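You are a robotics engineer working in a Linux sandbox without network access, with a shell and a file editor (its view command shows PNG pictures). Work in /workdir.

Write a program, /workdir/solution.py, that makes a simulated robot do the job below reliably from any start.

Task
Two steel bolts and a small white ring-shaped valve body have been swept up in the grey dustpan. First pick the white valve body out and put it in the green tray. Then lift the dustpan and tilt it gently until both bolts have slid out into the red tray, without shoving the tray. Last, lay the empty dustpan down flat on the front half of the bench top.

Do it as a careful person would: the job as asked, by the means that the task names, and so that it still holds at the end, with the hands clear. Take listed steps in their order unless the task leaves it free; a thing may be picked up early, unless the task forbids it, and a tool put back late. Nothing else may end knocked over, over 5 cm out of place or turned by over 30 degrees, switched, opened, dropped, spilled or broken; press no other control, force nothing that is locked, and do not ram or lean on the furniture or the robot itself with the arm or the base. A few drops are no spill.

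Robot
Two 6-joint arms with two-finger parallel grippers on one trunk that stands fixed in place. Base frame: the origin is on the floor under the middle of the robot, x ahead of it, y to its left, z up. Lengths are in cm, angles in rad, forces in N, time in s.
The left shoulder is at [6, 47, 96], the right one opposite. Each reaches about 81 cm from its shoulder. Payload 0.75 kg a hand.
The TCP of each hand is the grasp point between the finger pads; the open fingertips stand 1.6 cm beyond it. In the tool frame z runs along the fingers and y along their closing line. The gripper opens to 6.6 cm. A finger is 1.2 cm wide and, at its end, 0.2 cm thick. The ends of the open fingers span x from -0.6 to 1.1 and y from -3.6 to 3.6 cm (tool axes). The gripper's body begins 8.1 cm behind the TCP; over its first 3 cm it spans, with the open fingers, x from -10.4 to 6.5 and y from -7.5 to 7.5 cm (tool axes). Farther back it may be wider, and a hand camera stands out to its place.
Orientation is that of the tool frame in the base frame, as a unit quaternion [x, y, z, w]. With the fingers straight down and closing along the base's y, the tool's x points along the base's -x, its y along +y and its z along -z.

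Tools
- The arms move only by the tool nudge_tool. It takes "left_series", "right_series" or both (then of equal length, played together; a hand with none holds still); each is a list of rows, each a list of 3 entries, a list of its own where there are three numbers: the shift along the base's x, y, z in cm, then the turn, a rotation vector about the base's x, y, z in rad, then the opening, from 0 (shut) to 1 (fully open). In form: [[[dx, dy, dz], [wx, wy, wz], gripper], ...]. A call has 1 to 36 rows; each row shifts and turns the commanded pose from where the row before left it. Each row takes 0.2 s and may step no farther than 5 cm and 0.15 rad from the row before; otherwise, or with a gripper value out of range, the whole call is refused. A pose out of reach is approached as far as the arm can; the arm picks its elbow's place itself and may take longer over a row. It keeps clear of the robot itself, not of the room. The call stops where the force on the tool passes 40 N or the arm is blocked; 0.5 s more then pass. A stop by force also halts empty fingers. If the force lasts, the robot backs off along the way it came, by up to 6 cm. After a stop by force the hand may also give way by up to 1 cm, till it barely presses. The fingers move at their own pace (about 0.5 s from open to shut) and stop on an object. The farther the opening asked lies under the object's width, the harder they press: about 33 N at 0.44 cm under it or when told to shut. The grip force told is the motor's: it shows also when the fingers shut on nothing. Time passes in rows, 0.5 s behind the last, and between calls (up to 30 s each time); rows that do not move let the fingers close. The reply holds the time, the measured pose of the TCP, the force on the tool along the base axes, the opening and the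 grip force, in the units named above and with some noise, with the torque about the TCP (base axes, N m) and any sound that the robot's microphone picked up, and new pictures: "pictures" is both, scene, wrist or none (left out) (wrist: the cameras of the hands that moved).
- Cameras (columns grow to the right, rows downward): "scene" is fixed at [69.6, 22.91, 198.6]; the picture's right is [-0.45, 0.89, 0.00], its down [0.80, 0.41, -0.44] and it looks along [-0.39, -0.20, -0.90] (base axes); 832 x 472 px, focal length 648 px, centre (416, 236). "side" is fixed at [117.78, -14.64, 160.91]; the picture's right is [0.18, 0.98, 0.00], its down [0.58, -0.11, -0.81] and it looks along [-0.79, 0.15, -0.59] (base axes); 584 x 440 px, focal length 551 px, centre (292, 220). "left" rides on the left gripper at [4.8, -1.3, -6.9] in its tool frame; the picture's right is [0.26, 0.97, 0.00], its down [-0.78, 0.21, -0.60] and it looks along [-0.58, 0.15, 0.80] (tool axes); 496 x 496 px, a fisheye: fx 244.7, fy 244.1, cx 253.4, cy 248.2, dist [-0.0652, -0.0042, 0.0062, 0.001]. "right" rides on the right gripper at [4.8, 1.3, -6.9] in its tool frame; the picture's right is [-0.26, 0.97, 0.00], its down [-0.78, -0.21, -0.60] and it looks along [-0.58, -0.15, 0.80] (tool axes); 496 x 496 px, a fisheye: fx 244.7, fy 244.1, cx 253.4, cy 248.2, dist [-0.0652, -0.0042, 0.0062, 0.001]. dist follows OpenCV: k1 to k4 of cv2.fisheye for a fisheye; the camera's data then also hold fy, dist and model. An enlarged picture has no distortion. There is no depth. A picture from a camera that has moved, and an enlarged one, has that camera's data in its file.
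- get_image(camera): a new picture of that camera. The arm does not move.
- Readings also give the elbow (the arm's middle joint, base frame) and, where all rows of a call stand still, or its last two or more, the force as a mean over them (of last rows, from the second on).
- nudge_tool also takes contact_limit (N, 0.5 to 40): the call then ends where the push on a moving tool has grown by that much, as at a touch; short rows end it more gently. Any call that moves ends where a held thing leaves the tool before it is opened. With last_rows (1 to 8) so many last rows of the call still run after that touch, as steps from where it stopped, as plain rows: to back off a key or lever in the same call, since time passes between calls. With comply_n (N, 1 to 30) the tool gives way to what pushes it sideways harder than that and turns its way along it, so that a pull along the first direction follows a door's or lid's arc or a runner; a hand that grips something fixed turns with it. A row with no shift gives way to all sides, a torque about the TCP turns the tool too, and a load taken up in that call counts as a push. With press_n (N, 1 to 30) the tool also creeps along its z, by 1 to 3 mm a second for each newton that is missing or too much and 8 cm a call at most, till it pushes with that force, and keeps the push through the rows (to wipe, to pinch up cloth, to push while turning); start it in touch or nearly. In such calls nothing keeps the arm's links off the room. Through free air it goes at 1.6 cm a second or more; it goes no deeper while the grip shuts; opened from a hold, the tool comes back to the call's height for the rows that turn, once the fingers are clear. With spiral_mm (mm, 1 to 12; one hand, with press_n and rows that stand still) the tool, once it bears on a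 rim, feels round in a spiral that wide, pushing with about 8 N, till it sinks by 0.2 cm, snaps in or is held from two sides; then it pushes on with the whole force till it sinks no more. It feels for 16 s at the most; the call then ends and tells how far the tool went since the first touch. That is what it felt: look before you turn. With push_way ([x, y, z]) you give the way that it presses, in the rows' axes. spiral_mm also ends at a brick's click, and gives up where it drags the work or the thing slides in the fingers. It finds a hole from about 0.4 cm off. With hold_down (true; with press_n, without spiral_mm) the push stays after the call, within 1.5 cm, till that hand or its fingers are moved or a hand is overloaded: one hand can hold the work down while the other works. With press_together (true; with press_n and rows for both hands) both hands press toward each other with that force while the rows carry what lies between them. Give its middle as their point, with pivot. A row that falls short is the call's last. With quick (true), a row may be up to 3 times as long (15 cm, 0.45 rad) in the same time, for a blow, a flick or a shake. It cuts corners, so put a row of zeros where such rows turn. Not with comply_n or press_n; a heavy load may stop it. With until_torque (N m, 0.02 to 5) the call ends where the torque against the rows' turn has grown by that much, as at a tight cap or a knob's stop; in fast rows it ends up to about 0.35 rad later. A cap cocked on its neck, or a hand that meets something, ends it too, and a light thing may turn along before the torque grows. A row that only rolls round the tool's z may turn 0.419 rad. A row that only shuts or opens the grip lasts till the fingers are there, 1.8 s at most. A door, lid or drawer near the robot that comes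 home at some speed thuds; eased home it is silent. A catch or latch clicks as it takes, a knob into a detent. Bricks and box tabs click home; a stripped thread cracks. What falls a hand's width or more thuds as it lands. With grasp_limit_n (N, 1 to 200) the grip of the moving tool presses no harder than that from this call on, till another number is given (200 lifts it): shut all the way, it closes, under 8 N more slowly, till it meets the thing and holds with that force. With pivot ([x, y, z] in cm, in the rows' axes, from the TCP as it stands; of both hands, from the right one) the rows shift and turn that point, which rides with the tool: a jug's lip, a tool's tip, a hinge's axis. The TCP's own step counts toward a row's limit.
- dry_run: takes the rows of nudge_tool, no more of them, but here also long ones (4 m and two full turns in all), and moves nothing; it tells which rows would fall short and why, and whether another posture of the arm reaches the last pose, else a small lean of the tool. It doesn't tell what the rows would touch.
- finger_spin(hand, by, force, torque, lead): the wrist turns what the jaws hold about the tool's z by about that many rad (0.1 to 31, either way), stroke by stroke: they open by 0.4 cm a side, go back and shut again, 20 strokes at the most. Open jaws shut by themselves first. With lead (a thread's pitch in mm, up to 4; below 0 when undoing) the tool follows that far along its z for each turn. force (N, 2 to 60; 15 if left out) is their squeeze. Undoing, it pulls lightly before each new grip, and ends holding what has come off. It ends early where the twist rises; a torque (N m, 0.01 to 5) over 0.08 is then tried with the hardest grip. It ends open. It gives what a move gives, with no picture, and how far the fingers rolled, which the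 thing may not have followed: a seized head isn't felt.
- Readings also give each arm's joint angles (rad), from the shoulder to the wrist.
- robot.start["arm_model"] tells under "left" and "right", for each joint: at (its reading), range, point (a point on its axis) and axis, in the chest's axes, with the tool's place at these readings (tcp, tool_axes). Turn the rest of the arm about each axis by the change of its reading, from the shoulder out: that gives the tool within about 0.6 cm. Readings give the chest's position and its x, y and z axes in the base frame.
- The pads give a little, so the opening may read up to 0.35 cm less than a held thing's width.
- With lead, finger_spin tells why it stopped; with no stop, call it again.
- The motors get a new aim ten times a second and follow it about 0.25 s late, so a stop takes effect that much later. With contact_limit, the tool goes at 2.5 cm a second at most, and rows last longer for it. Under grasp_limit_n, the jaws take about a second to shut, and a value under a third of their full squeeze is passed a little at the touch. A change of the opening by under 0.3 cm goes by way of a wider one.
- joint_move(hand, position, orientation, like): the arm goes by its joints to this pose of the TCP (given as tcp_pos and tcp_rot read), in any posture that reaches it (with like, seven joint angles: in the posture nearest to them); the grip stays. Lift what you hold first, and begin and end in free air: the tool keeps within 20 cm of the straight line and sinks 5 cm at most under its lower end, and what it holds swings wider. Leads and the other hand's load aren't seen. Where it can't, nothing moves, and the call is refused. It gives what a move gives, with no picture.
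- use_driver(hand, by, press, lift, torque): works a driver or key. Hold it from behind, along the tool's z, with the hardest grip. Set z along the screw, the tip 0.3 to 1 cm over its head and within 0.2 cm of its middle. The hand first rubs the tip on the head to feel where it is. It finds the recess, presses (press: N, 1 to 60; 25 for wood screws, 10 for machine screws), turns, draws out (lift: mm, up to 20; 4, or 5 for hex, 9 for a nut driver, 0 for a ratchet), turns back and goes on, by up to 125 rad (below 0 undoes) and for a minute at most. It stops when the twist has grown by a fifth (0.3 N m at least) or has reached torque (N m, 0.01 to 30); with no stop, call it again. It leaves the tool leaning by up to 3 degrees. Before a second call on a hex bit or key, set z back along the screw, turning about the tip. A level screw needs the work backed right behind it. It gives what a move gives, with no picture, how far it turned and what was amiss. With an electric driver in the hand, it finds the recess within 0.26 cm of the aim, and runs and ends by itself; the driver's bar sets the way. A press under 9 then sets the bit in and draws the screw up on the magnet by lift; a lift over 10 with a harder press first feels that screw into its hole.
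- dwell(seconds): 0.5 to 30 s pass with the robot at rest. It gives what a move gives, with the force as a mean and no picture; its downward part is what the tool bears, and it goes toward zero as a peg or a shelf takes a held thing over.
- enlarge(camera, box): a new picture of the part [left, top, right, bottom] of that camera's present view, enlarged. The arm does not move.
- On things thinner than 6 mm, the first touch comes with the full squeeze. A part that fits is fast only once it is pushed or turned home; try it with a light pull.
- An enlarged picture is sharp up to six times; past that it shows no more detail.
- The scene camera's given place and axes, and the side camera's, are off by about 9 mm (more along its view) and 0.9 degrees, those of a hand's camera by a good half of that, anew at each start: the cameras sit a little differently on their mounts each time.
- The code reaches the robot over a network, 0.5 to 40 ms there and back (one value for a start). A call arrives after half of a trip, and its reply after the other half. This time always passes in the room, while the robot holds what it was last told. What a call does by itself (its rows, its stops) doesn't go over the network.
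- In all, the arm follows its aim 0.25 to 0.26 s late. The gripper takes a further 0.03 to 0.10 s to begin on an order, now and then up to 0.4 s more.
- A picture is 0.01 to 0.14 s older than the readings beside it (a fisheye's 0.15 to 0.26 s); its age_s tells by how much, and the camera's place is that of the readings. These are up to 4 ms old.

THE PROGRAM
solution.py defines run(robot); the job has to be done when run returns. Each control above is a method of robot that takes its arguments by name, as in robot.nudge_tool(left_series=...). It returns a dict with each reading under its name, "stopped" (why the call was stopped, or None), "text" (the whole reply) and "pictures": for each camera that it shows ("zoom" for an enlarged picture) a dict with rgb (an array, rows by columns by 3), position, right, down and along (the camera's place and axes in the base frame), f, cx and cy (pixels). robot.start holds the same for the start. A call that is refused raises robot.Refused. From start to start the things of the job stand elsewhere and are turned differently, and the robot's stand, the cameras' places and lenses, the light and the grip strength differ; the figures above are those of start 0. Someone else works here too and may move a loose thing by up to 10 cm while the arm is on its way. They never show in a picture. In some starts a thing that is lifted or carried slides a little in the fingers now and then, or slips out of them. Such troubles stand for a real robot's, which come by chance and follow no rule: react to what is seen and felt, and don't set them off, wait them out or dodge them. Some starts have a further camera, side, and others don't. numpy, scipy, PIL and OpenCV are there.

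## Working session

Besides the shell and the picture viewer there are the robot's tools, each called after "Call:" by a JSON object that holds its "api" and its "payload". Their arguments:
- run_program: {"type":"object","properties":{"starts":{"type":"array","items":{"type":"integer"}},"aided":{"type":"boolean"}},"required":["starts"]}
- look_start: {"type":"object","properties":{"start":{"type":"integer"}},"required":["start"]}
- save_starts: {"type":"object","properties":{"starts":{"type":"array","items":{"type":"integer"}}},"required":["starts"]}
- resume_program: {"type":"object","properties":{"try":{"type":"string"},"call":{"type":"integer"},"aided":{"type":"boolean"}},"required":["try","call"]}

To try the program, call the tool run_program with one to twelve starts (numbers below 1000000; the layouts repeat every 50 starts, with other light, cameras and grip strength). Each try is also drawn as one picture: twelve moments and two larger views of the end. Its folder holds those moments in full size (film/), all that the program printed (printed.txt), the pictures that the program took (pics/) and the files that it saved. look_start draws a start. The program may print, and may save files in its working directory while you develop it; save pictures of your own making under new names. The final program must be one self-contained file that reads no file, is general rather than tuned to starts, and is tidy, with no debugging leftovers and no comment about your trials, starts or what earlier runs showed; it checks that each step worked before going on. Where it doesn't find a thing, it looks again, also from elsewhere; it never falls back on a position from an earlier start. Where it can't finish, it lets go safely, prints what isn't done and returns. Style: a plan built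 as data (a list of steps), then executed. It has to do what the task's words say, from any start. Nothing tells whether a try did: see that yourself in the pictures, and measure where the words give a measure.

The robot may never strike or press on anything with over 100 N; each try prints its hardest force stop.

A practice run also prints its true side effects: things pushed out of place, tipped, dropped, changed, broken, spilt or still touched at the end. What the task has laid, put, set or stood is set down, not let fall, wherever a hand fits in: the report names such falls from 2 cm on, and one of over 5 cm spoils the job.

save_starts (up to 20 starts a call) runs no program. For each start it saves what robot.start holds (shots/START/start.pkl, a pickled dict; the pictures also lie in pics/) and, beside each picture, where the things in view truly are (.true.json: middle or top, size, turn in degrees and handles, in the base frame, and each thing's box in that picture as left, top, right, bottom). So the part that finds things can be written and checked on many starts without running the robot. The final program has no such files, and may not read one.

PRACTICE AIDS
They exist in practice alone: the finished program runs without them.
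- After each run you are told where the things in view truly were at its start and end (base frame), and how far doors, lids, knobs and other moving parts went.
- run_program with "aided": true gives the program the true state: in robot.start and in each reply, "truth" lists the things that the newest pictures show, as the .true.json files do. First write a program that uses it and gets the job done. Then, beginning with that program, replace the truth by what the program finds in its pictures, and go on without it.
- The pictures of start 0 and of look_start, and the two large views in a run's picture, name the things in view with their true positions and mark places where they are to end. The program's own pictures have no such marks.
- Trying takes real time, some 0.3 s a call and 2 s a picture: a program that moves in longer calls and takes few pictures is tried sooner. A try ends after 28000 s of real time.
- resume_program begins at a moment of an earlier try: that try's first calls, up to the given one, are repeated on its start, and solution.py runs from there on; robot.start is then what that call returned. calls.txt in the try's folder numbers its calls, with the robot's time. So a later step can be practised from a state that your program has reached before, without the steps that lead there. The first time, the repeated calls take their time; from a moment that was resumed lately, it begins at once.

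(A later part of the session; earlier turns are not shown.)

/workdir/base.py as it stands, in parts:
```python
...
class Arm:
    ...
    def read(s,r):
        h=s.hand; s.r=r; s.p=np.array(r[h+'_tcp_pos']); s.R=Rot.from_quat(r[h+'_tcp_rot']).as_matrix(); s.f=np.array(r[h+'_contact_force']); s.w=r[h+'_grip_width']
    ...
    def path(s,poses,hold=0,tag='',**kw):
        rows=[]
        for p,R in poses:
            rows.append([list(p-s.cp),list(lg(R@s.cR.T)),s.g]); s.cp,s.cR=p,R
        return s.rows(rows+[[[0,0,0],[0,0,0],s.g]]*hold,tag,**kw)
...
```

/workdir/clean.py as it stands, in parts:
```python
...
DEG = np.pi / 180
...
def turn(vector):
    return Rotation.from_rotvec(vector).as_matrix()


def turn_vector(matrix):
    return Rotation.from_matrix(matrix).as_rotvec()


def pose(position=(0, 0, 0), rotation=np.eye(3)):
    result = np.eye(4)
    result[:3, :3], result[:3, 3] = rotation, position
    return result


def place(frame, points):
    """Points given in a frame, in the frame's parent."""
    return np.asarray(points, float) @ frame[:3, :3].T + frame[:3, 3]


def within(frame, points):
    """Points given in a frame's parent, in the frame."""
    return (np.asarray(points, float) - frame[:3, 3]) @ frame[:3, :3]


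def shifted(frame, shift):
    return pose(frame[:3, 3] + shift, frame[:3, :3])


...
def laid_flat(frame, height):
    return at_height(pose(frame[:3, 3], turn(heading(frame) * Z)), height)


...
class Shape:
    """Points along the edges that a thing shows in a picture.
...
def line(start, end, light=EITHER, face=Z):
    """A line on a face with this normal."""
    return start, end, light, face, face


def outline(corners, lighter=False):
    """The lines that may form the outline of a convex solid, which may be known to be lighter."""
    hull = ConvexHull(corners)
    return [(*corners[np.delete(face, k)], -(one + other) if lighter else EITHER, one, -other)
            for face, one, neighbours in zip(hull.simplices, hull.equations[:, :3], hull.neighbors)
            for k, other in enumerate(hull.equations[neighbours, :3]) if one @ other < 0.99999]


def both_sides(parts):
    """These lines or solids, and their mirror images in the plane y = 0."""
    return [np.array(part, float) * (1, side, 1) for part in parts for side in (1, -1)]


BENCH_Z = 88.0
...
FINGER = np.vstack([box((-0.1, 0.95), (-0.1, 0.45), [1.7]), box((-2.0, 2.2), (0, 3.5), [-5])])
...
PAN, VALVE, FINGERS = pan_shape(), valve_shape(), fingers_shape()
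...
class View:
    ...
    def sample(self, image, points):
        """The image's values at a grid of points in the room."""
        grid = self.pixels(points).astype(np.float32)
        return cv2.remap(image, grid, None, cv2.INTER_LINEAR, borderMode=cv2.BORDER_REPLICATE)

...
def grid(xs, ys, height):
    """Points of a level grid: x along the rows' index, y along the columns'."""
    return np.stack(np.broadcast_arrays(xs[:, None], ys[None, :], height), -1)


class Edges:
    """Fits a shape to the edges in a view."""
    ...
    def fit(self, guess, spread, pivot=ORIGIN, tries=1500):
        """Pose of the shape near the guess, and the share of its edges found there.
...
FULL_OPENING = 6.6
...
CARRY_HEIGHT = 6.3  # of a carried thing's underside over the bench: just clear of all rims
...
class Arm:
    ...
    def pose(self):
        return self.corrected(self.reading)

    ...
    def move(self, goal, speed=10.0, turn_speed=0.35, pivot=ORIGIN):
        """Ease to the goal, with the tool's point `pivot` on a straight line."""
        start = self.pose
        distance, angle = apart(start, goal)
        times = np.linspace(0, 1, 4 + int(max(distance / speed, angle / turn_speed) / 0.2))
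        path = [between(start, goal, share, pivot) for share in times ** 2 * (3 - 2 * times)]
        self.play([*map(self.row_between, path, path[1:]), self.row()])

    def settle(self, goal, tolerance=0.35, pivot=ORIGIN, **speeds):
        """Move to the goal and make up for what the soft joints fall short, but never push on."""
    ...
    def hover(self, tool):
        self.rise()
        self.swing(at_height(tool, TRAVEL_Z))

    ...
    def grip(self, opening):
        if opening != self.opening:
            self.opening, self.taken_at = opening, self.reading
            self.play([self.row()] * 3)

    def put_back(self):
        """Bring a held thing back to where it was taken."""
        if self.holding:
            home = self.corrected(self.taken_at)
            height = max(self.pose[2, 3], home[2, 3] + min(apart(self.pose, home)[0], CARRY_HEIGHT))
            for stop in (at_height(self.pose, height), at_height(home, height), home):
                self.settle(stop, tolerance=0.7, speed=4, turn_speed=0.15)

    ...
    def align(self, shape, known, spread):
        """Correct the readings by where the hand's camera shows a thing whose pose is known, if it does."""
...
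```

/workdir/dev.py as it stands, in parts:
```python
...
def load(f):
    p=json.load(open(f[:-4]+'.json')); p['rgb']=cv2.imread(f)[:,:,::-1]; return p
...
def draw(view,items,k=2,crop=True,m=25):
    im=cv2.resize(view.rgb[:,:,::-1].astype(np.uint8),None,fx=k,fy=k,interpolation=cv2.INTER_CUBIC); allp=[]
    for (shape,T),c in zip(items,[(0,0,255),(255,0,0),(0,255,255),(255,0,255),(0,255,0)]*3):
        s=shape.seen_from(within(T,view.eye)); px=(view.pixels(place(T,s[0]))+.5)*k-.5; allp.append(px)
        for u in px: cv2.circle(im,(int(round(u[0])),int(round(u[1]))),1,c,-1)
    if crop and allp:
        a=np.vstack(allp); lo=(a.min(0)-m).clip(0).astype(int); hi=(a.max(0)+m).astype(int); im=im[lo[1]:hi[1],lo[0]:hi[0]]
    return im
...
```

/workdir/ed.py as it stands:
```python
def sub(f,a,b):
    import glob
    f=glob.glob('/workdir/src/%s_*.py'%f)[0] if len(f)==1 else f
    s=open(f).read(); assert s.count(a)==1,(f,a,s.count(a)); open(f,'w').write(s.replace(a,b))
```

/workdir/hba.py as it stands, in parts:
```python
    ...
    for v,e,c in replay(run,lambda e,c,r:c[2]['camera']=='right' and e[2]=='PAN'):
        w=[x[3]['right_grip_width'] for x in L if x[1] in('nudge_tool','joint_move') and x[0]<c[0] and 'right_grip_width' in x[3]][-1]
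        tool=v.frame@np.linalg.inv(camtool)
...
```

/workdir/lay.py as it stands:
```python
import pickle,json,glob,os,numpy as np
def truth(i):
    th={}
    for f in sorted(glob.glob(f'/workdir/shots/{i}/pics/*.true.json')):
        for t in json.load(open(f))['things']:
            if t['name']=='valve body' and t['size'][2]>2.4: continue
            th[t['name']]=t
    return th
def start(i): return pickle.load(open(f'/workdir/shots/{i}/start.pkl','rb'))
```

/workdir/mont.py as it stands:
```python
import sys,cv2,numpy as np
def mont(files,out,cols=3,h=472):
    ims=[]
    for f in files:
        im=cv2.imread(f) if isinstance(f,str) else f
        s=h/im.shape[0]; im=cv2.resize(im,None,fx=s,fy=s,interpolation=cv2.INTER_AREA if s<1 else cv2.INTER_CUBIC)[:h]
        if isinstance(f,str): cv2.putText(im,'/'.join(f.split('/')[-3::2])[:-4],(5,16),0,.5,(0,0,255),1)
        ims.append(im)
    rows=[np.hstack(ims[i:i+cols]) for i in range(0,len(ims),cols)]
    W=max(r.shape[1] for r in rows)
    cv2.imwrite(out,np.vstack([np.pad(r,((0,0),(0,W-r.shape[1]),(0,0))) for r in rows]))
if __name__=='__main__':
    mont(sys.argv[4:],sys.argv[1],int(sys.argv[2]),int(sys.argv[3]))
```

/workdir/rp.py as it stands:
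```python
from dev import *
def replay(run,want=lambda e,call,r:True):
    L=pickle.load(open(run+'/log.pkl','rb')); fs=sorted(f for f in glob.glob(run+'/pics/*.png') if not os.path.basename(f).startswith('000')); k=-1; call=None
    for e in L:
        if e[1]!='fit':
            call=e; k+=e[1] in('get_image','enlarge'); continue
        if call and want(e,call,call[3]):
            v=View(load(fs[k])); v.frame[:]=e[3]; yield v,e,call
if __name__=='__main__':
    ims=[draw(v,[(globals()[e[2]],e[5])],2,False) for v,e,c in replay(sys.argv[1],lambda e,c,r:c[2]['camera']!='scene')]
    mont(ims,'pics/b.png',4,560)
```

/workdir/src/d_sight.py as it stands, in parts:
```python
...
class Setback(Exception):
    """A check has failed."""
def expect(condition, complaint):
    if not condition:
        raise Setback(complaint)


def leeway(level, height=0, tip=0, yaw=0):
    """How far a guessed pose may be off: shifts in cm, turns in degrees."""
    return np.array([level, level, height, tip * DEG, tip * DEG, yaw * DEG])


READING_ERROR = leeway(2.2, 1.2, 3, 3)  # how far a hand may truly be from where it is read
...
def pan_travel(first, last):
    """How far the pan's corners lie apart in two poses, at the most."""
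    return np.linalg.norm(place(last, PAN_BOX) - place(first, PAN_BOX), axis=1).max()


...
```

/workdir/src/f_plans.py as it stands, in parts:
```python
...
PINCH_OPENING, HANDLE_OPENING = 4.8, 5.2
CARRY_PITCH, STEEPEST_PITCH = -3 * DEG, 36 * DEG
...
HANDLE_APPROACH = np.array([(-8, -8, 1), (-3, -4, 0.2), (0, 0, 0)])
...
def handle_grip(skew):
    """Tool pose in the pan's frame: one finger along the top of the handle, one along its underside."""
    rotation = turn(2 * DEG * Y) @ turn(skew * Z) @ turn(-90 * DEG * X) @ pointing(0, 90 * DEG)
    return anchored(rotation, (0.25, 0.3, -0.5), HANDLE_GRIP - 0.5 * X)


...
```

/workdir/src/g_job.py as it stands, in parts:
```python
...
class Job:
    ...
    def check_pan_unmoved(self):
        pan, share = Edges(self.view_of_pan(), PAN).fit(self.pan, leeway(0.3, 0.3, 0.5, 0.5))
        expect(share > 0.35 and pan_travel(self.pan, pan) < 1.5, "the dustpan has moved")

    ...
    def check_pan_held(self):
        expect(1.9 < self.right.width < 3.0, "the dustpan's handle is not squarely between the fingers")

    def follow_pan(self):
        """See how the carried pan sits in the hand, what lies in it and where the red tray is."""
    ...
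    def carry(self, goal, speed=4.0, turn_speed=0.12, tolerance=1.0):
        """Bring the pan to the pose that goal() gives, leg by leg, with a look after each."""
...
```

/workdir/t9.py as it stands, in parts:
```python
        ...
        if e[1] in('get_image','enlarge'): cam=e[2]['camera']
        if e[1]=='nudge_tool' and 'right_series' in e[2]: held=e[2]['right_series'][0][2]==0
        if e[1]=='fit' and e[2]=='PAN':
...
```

View /workdir/pics/b.png

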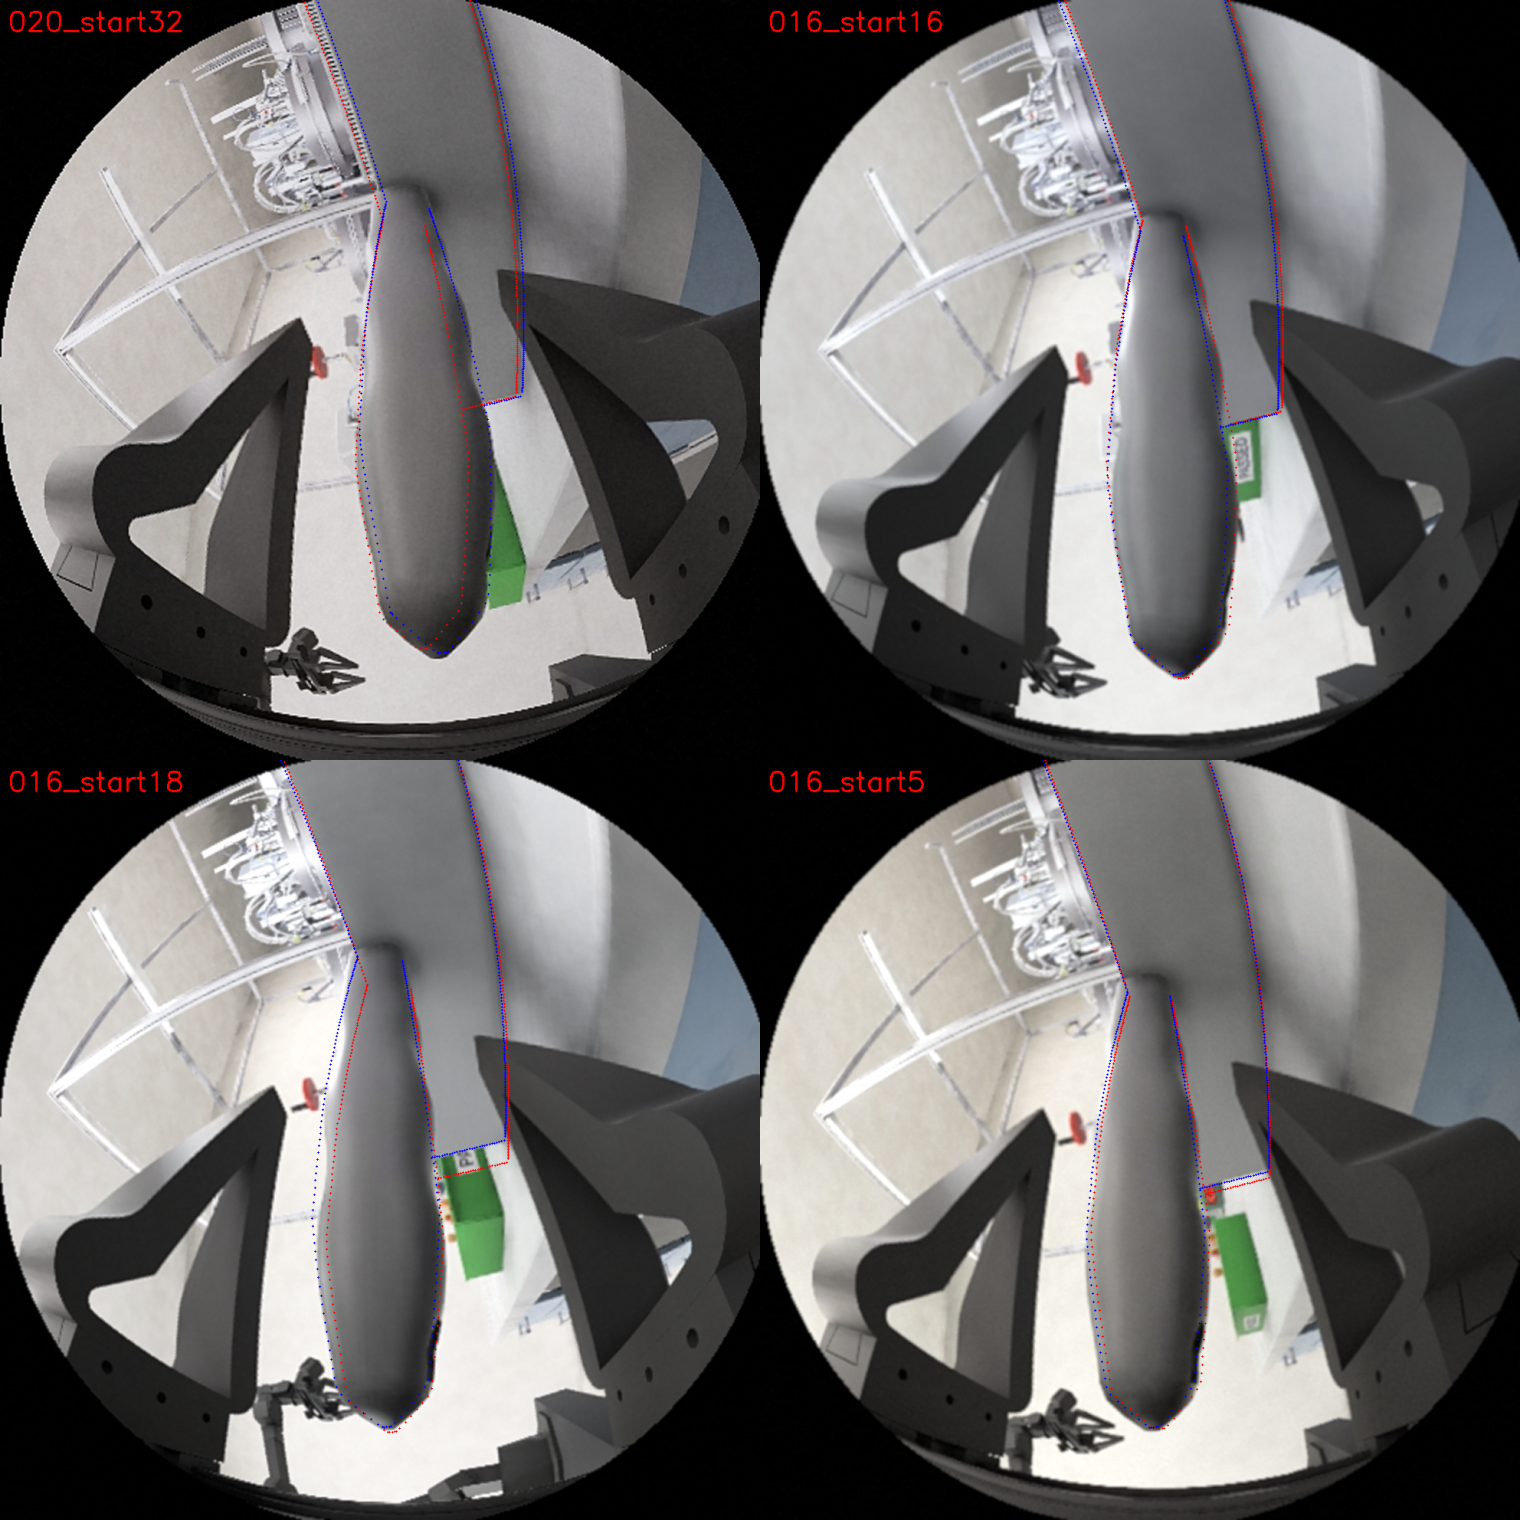

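```bash
cd /workdir && cat > t11.py <<'E'
from rp import *
ims=[]
TOP=Shape(outline(FINGER))
for run in sys.argv[1:]:
    l=[(v,e,c) for v,e,c in replay(run,lambda e,c,r:e[2]=='PAN' and c[1]=='enlarge' and r['right_grip_width']<5.5)]
    for v,e,c in l[1:3]:
        T=e[5]; xs=np.arange(-14,2,0.04); ys=np.arange(-5,5,0.04)
        im=v.sample(v.rgb,place(T,grid(xs[::-1],ys[::-1],6.0 if c[3]['right_grip_width']<3 else 7.6)))[:,:,::-1]
        im=(255*(im/255)**0.6).astype(np.uint8).copy()
        cv2.line(im,(125,0),(125,400),(0,0,255),1); cv2.putText(im,run[5:],(3,14),0,.45,(0,0,255),1); ims.append(im)
mont(ims,'pics/b.png',6,400)
E
python3 t11.py runs/020_start32 runs/016_start16 runs/016_start18 runs/016_start5 runs/020_start31 runs/020_start25 runs/015_start37 runs/016_start3 runs/020_start33
```

```text
Traceback (most recent call last):
  File "/workdir/t11.py", line 5, in <module>
    l=[(v,e,c) for v,e,c in replay(run,lambda e,c,r:e[2]=='PAN' and c[1]=='enlarge' and r['right_grip_width']<5.5)]
                            ~~~~~~^^^^^^^^^^^^^^^^^^^^^^^^^^^^^^^^^^^^^^^^^^^^^^^^^^^^^^^^^^^^^^^^^^^^^^^^^^^^^^^^
  File "/workdir/rp.py", line 7, in replay
    if call and want(e,call,call[3]):
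                ~~~~^^^^^^^^^^^^^^^^
  File "/workdir/t11.py", line 5, in <lambda>
    l=[(v,e,c) for v,e,c in replay(run,lambda e,c,r:e[2]=='PAN' and c[1]=='enlarge' and r['right_grip_width']<5.5)]
                                                                                        ~^^^^^^^^^^^^^^^^^^^^
KeyError: 'right_grip_width'
```

View /workdir/pics/b.png

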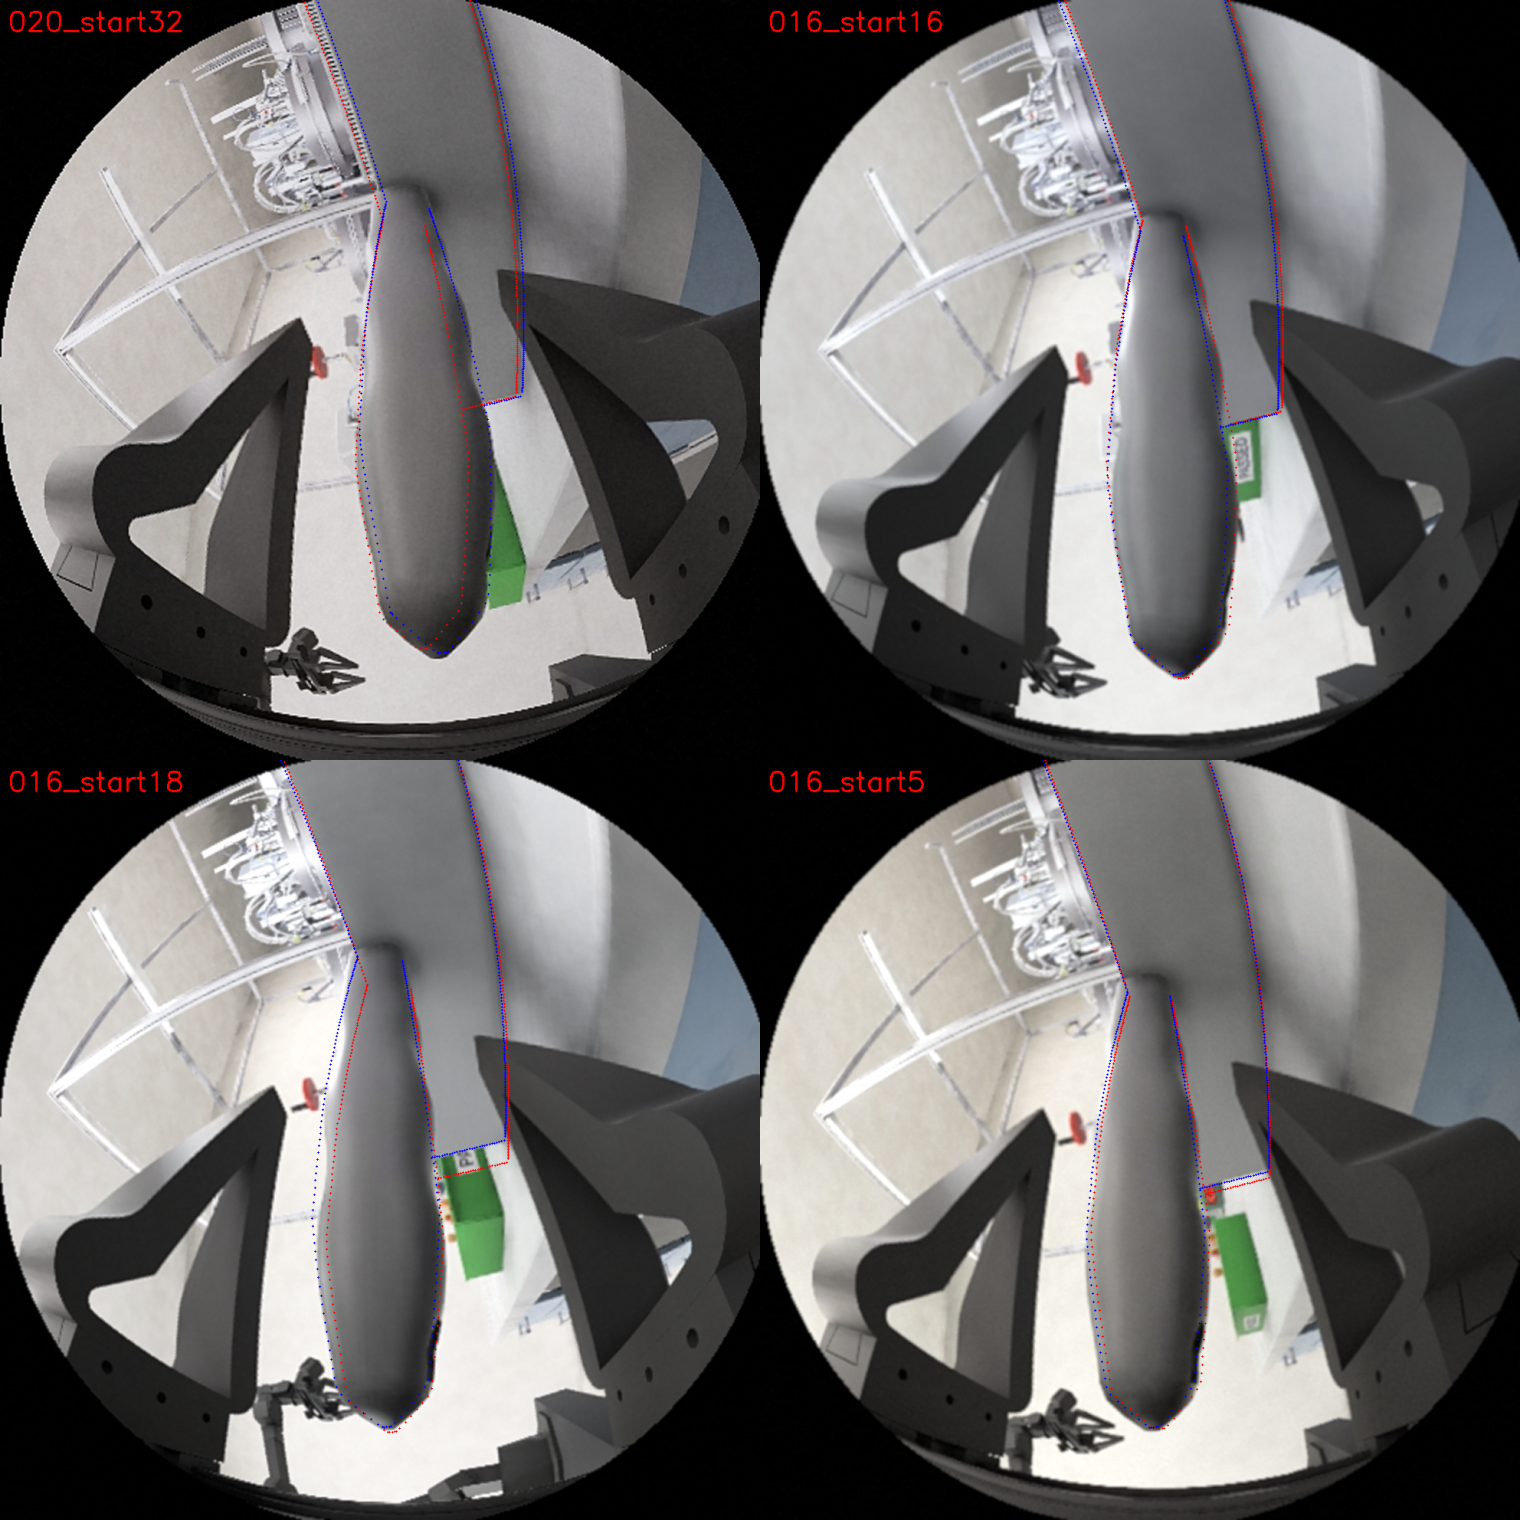

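```bash
cd /workdir && cat > t11.py <<'E'
from rp import *
def handle_views(run):
    """(view, pan pose) at the last look before the grip and at the first look after it"""
    L=pickle.load(open(run+'/log.pkl','rb'))
    n=next(e[0] for e in L if e[1]=='nudge_tool' and e[2].get('right_series',[[0,0,1]])[0][2]==0)
    en=[e[0] for e in L if e[1]=='enlarge']; a=max(k for k in en if k<n); b=min(k for k in en if k>n)
    l={c[0]:(v,e[5]) for v,e,c in replay(run,lambda e,c,r:e[2]=='PAN' and c[0] in(a,b))}
    return l[a],l[b]
if __name__=='__main__':
  ims=[]
  for run in sys.argv[1:]:
    for (v,T),z in zip(handle_views(run),(7.6,6.0)):
        xs=np.arange(-14,2,0.04); ys=np.arange(-5,5,0.04)
        im=v.sample(v.rgb,place(T,grid(xs[::-1],ys[::-1],z)))[:,:,::-1]
        im=(255*(im/255)**0.6).astype(np.uint8).copy()
        cv2.line(im,(125,0),(125,400),(0,0,255),1); cv2.putText(im,run[5:],(3,14),0,.45,(0,0,255),1); ims.append(im)
  mont(ims,'pics/b.png',6,400)
E
python3 t11.py runs/020_start32 runs/016_start16 runs/016_start18 runs/016_start5 runs/020_start31 runs/020_start25 runs/015_start37 runs/016_start3 runs/020_start33
```

```text
(no output)
```

View /workdir/pics/b.png

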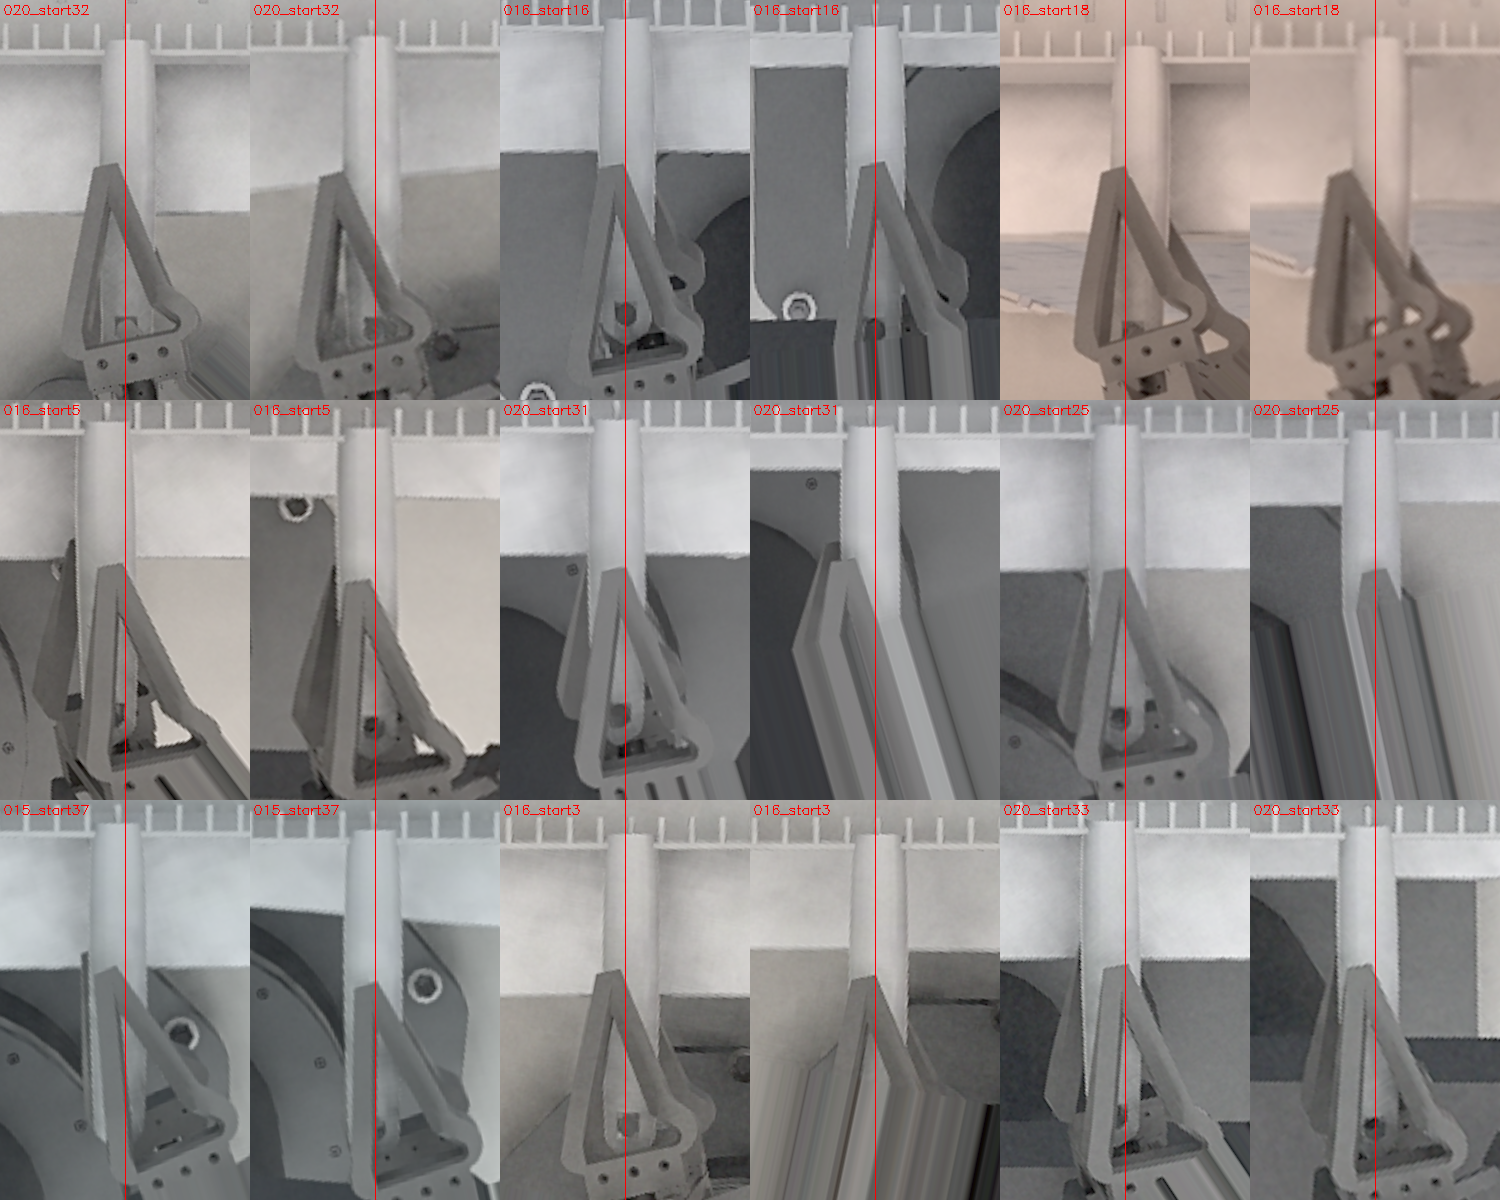

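```bash
cd /workdir && ls runs/020_start32 runs/016_start3 && cat > t12.py <<'E'
from dev import *
import collections
cnt=0
for run in sorted(glob.glob('runs/*')):
    if not os.path.exists(run+'/log.pkl'): continue
    L=pickle.load(open(run+'/log.pkl','rb')); first={}; out={}
    try:
      for e in L:
        if e[1]!='fit' and isinstance(e[3],dict):
            tr=e[3].get('truth',[]); c=collections.Counter(t['name'] for t in tr)
            for t in tr:
                if t['name'] in('dustpan','bolt','valve body'): continue
                p=np.array(t['centre']); l=first.setdefault(t['name'],[])
                if len(l)<c[t['name']] : l.append(p)
                elif min(np.linalg.norm(p-q) for q in l)>1.5: out.setdefault(t['name'],(e[0],round(min(np.linalg.norm(p-q) for q in l),1)))
    except Exception as x: print(run,'err',x); continue
    cnt+=bool(first)
    if out: print(run,out)
print(cnt,list(first))
E
python3 t12.py; python3 -c "
from lay import truth
for k,t in truth(0).items(): print(k,{a:b for a,b in t.items() if a not in('name','box')})" | cut -c1-200
```

```text
runs/016_start3:
calls.txt
film
film.png
log.pkl
pics
printed.txt
solution.py

runs/020_start32:
calls.txt
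film
film.png
log.pkl
pics
printed.txt
solution.py
runs/004_start0 err tuple index out of range
runs/005_start0 err tuple index out of range
runs/006_start0 err tuple index out of range
runs/007_start0 err tuple index out of range
runs/008_start0 err 1
runs/009_start6 err 1
runs/010_start0 err 1
runs/012_start6 err 'centre'
runs/013_start1 err 'centre'
runs/013_start15 err 'centre'
runs/013_start2 err 'centre'
runs/013_start21 err 'centre'
runs/013_start23 err 'centre'
runs/013_start4 err 'centre'
runs/014_start1 err 'centre'
runs/014_start10 err 'centre'
runs/014_start11 err 'centre'
runs/014_start2 err 'centre'
runs/014_start21 err 'centre'
runs/014_start4 err 'centre'
runs/014_start7 err 'centre'
runs/014_start8 err 'centre'
runs/015_start18 err 'centre'
runs/015_start19 err 'centre'
runs/015_start2 err 'centre'
runs/015_start21 err 'centre'
runs/015_start22 err 'centre'
runs/015_start37 err 'centre'
runs/016_start12 err 'centre'
runs/016_start13 err 'centre'
runs/016_start14 err 'centre'
runs/016_start16 err 'centre'
runs/016_start18 err 'centre'
runs/016_start20 err 'centre'
runs/016_start24 err 'centre'
runs/016_start3 err 'centre'
runs/016_start5 err 'centre'
runs/016_start9 err 'centre'
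0 []
valve body {'centre': [47.7, 7.0, 89.5], 'size': [2.6, 2.6, 2.3], 'yaw': -90.0, 'tilt': 0, 'foot_top_z': [88.4, 90.7]}
passed tray {'centre': [42.6, 24.7, 90.0], 'size': [17.3, 12.6, 4.0], 'yaw': -133.0, 'tilt': 0, 'foot_top_z': [88.0, 92.0]}
dustpan {'centre': [43.9, -1.0, 91.2], 'size': [34.3, 24.5, 6.4], 'yaw': 0.0, 'tilt': 0, 'foot_top_z': [88.0, 94.4], 'handles': [[32.1, -1.0, 92.9]]}
scrap tray {'centre': [49.0, -29.0, 90.2], 'size': [13.3, 18.6, 4.5], 'yaw': -21.0, 'tilt': 0, 'foot_top_z': [88.0, 92.5]}
bolt {'centre': [47.7, -4.0, 89.2], 'size': [5.8, 2.0, 1.7], 'yaw': -90.0, 'tilt': 0, 'foot_top_z': [88.4, 90.1]}
bench top {'top': [55.0, 15.0, 88.0], 'size': [160.0, 34.0], 'yaw': -90.0}
```

```bash
cd /workdir && sed -i "s/in('dustpan','bolt','valve body')/in('dustpan','bolt','valve body','bench top')/" t12.py && python3 t12.py | grep -v err
```

```text
runs/012_start6 {'connector housing': (11, np.float64(5.0))}
runs/013_start15 {'connector housing': (6, np.float64(5.0))}
runs/014_start1 {'connector housing': (7, np.float64(5.0))}
runs/014_start10 {'connector housing': (7, np.float64(5.0))}
runs/014_start11 {'connector housing': (8, np.float64(5.0))}
runs/014_start2 {'connector housing': (7, np.float64(5.0))}
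runs/014_start21 {'connector housing': (7, np.float64(5.0))}
runs/014_start4 {'connector housing': (10, np.float64(5.0)), 'kitchen scale tare button': (57, np.float64(2.1))}
runs/014_start7 {'connector housing': (7, np.float64(5.0))}
runs/014_start8 {'connector housing': (7, np.float64(5.0))}
runs/015_start18 {'connector housing': (12, np.float64(5.8))}
runs/015_start19 {'connector housing': (10, np.float64(5.0))}
runs/015_start2 {'connector housing': (9, np.float64(5.0))}
runs/015_start21 {'connector housing': (9, np.float64(5.0))}
runs/015_start22 {'connector housing': (9, np.float64(5.0))}
runs/015_start37 {'connector housing': (9, np.float64(5.0))}
runs/016_start12 {'connector housing': (9, np.float64(5.0))}
runs/016_start13 {'connector housing': (9, np.float64(5.0))}
runs/016_start18 {'connector housing': (9, np.float64(5.0))}
runs/016_start20 {'connector housing': (9, np.float64(5.0))}
runs/016_start24 {'connector housing': (9, np.float64(5.0))}
runs/016_start3 {'connector housing': (9, np.float64(5.0))}
runs/016_start5 {'connector housing': (9, np.float64(5.0))}
runs/016_start9 {'connector housing': (9, np.float64(5.0))}
31 []
```

View /workdir/runs/020_start33/film.png

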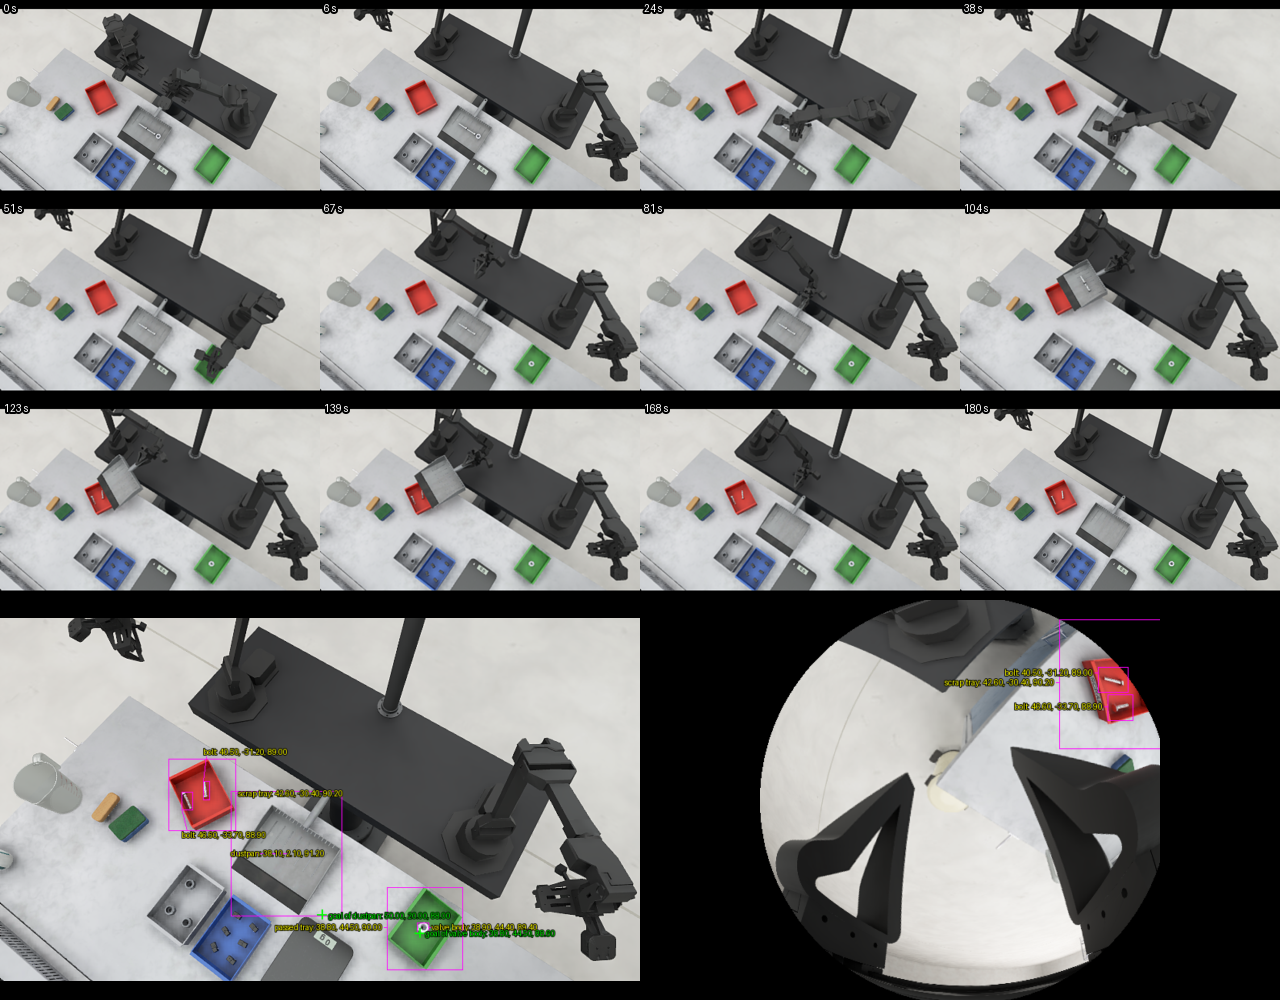

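```bash
cd /workdir && cat > t13.py <<'E'
from t11 import *
import re
def tip_shape(w):
    y=w/2+0.3
    return Shape(both_sides([line((-0.05,y,1.62),(0.9,y,1.62),Z,Y),line((-0.05,y,1.62),(-1.15,y,-1.4),-X,Y),line((0.9,y,1.62),(2.0,y,-1.4),X,Y)]),contrast=0.012)
S=tip_shape(5.2); ims=[]
for run in sys.argv[1:]:
    try: (v,T),(v2,T2)=handle_views(run)
    except Exception as x: continue
    t=open(run+'/printed.txt').read(); skew=float(re.findall(r'handle_grip (\d+)',t)[0]); G=T@handle_grip(skew*DEG)
    up=np.sign(G[2,1]); tip=np.array([0.42,up*2.9,1.62])
    F,sh=Edges(v,S).fit(G,leeway(0.5,0,0,2),tip,tries=3000)
    d=within(T,place(F,tip))-within(T,place(G,tip))
    print(run[5:].ljust(16),skew,'nominal tip',within(T,place(G,tip)),'d',d[:2],'yaw %.1f'%(turn_vector(F[:3,:3]@G[:3,:3].T)[2]/DEG),'share %.2f'%sh)
    im=draw(v,[(S,F)],2,True,40); ims.append(im)
mont(ims[:40],'pics/b.png',10,150)
E
python3 t13.py runs/016* runs/019* runs/020*
```

```text
016_start12      12.0 nominal tip [-4.78  0.27  8.02] d [0.39 0.36] yaw 0.4 share 0.84
016_start14      24.0 nominal tip [-4.88  0.71  8.03] d [-1.   -0.53] yaw 0.1 share 0.71
016_start16      12.0 nominal tip [-4.78  0.27  8.02] d [-0.22 -0.37] yaw -0.1 share 0.70
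016_start18      18.0 nominal tip [-4.82  0.49  8.03] d [-0.07  0.07] yaw -0.6 share 0.70
016_start20      12.0 nominal tip [-4.78  0.27  8.02] d [-0.37  1.04] yaw -1.0 share 0.78
016_start24      12.0 nominal tip [-4.78  0.27  8.02] d [0.18 0.37] yaw 0.5 share 0.80
016_start3       12.0 nominal tip [-4.78  0.27  8.02] d [-0.08  0.4 ] yaw -1.3 share 0.81
016_start5       12.0 nominal tip [-4.78  0.27  8.02] d [0.24 0.43] yaw 0.1 share 0.85
016_start9       12.0 nominal tip [-4.78  0.27  8.02] d [0.26 0.37] yaw -1.9 share 0.65
019_start1003    12.0 nominal tip [-4.78  0.27  8.02] d [-0.99 -0.2 ] yaw 0.8 share 0.74
019_start113     12.0 nominal tip [-4.78  0.27  8.02] d [-0.97 -0.2 ] yaw -0.4 share 0.56
019_start2017    12.0 nominal tip [-4.78  0.27  8.02] d [-0.94 -0.19] yaw -1.0 share 0.95
019_start230     12.0 nominal tip [-4.78  0.27  8.02] d [-0.73  0.72] yaw -1.6 share 0.77
019_start31022   12.0 nominal tip [-4.78  0.27  8.02] d [-0.81  0.6 ] yaw -0.6 share 0.90
019_start354     12.0 nominal tip [-4.78  0.27  8.02] d [-0.8 -0. ] yaw -0.8 share 0.61
019_start500026  12.0 nominal tip [-4.78  0.27  8.02] d [-0.01  0.25] yaw 0.4 share 0.83
019_start777     12.0 nominal tip [-4.78  0.27  8.02] d [-1.08 -0.24] yaw 0.5 share 0.76
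020_start25      12.0 nominal tip [-4.78  0.27  8.02] d [0.06 0.15] yaw -0.4 share 0.70
020_start28      12.0 nominal tip [-4.78  0.27  8.02] d [-1.09 -0.27] yaw -0.7 share 0.76
020_start29      18.0 nominal tip [-4.82  0.49  8.03] d [-0.45 -0.4 ] yaw -0.8 share 0.70
020_start31      12.0 nominal tip [-4.78  0.27  8.02] d [0.11 0.21] yaw 0.1 share 0.69
020_start32      12.0 nominal tip [-4.78  0.27  8.02] d [-0.83  0.72] yaw -1.9 share 0.90
020_start33      12.0 nominal tip [-4.78  0.27  8.02] d [-0.9   0.34] yaw -0.0 share 0.89
020_start34      12.0 nominal tip [-4.78  0.27  8.02] d [-1.08  0.73] yaw -1.0 share 0.79
020_start35      12.0 nominal tip [-4.78  0.27  8.02] d [0.18 0.39] yaw 0.1 share 0.76
020_start36      12.0 nominal tip [-4.78  0.27  8.02] d [-0.08  0.97] yaw -0.8 share 0.81
020_start38      12.0 nominal tip [-4.78  0.27  8.02] d [-0.99 -0.16] yaw 0.5 share 0.76
```

```bash
cd /workdir && cat > t13.py <<'E'
from t11 import *
import re
k=int(sys.argv[1]); ims=[]
for run in sys.argv[2:]:
    try: v,T=handle_views(run)[k]
    except Exception as x: continue
    skew=re.findall(r'handle_grip (\d+)',open(run+'/printed.txt').read())[0]
    xs=np.arange(-7.5,-3,0.03); ys=np.arange(-1.5,3,0.03)
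    im=v.sample(v.rgb,place(T,grid(xs[::-1],ys[::-1],(7.9,6.2)[k])))[:,:,::-1]
    im=(255*(im/255)**0.6).astype(np.uint8).copy()
    for y in (0,1.5): cv2.line(im,(int((3-y)/.03),0),(int((3-y)/.03),400),(0,0,255),1)
    cv2.putText(im,run[14:]+' s'+skew,(3,14),0,.45,(255,0,0),1); ims.append(im)
mont(ims,'pics/b.png',9,150)
E
python3 t13.py 0 runs/015* runs/016* runs/019* runs/020*
```

```text
(no output)
```

View /workdir/pics/b.png

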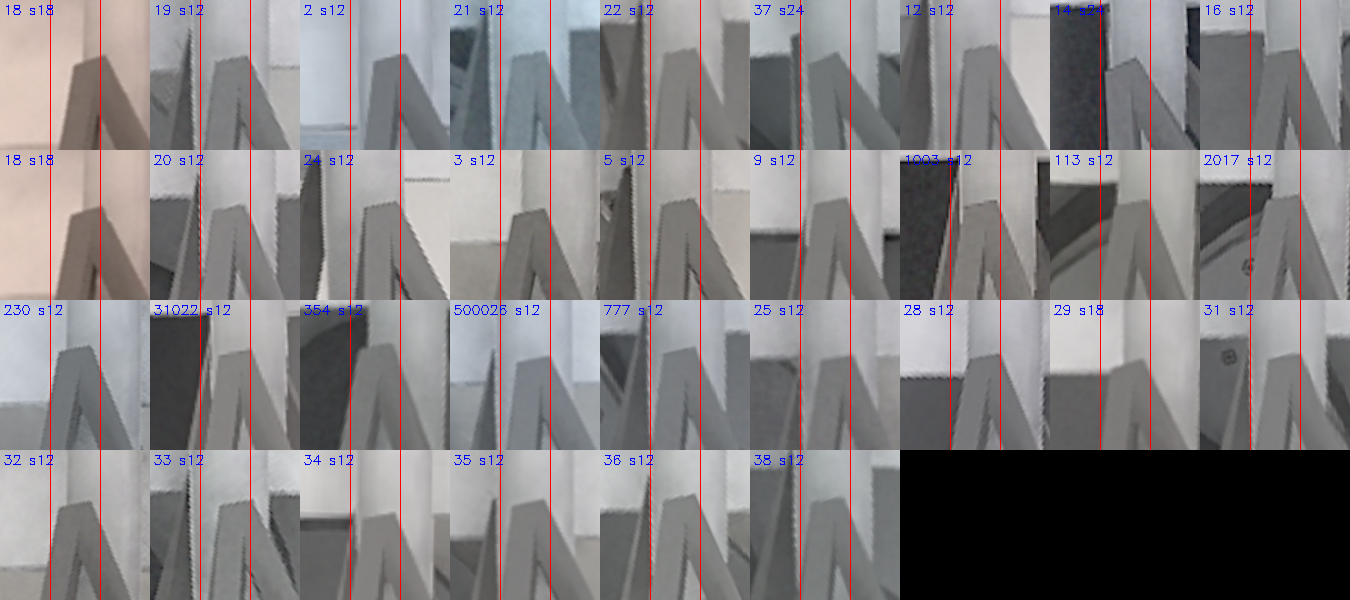

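```bash
cd /workdir && cat > p.py <<'E'
from ed import sub
sub('g','''        first, *others = (self.pan @ shifted(self.grip, shift) for shift in HANDLE_APPROACH)
        arm.grip(FULL_OPENING)
        arm.hover(first)
        self.check_pan_unmoved()
        arm.settle(first, tolerance=1)
        expect(arm.align(PAN, self.pan, READING_ERROR), "the dustpan is not where it was")
        arm.grip(HANDLE_OPENING)
        for stop in others:
            arm.settle(stop, speed=4)
            self.check_pan_unmoved()
            expect(arm.align(PAN, self.pan, leeway(0.6, 0.5, 1.2, 1.2)), "the handle is not where it was")
        arm.settle(self.pan @ self.grip)
        arm.grip(0)
        self.check_pan_held()
        self.grip = np.linalg.inv(self.pan) @ arm.pose
        self.pan = self.pan @ pose(-1.5 * X)  # frees the lip from what stands before it
        arm.move(self.pan @ self.grip, speed=2)
        raised = laid_flat(self.pan, BENCH_Z + CARRY_HEIGHT) @ pose(rotation=turn(CARRY_PITCH * Y))
        self.carry(lambda: raised, speed=3)
''','''        far, near, there = (self.pan @ shifted(self.grip, shift) for shift in HANDLE_APPROACH)
        arm.grip(FULL_OPENING)
        arm.hover(far)
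        for stop, speed, spread in ((far, 10, READING_ERROR), (near, 4, leeway(0.4, 0.5, 1.2, 1))):
            self.check_pan_unmoved()
            arm.settle(stop, tolerance=0.7, speed=speed)
            expect(arm.align(PAN, self.pan, spread), "the handle is not where it was")
            arm.grip(HANDLE_OPENING)
        arm.settle(there, tolerance=0.3, speed=4)
        self.check_pan_unmoved()
        arm.grip(0)
        self.check_pan_held()
        self.grip = np.linalg.inv(self.pan) @ arm.pose
        self.pan = self.pan @ pose(-1.5 * X)  # frees the lip from what stands before it
        arm.move(self.pan @ self.grip, speed=2)
        raised = laid_flat(self.pan, BENCH_Z + CARRY_HEIGHT) @ pose(rotation=turn(CARRY_PITCH * Y))
        arm.settle(raised @ self.grip, tolerance=0.7, speed=3)
        self.follow_pan()
        roll, _, yaw = turn_vector(raised[:3, :3].T @ self.pan[:3, :3])
        if np.hypot(roll, yaw) > 6.5 * DEG:
            arm.put_back()
            raise Setback("the dustpan sits loosely in the fingers")
        self.carry(lambda: raised, speed=3)
''')
sub('g','pan_travel(self.pan, pan) < 1.5, "the dustpan has moved"','pan_travel(self.pan, pan) < 1, "the dustpan has moved"')
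sub('f','(0.25, 0.3, -0.5)','(0.35, 0.3, -0.5)')
E
python3 p.py && python3 -c "
from dev import *
for s in (12,18,24,30):
    G=handle_grip(s*DEG); print(s,place(G,[0.42,0,1.62]),place(G,[0.42,0,-3]))"
```

```text
12 [-4.9   0.37  5.13] [-9.42 -0.59  5.28]
18 [-4.95  0.59  5.13] [-9.34 -0.84  5.28]
24 [-5.03  0.8   5.13] [-9.24 -1.08  5.28]
30 [-5.12  1.    5.13] [-9.12 -1.31  5.27]
```

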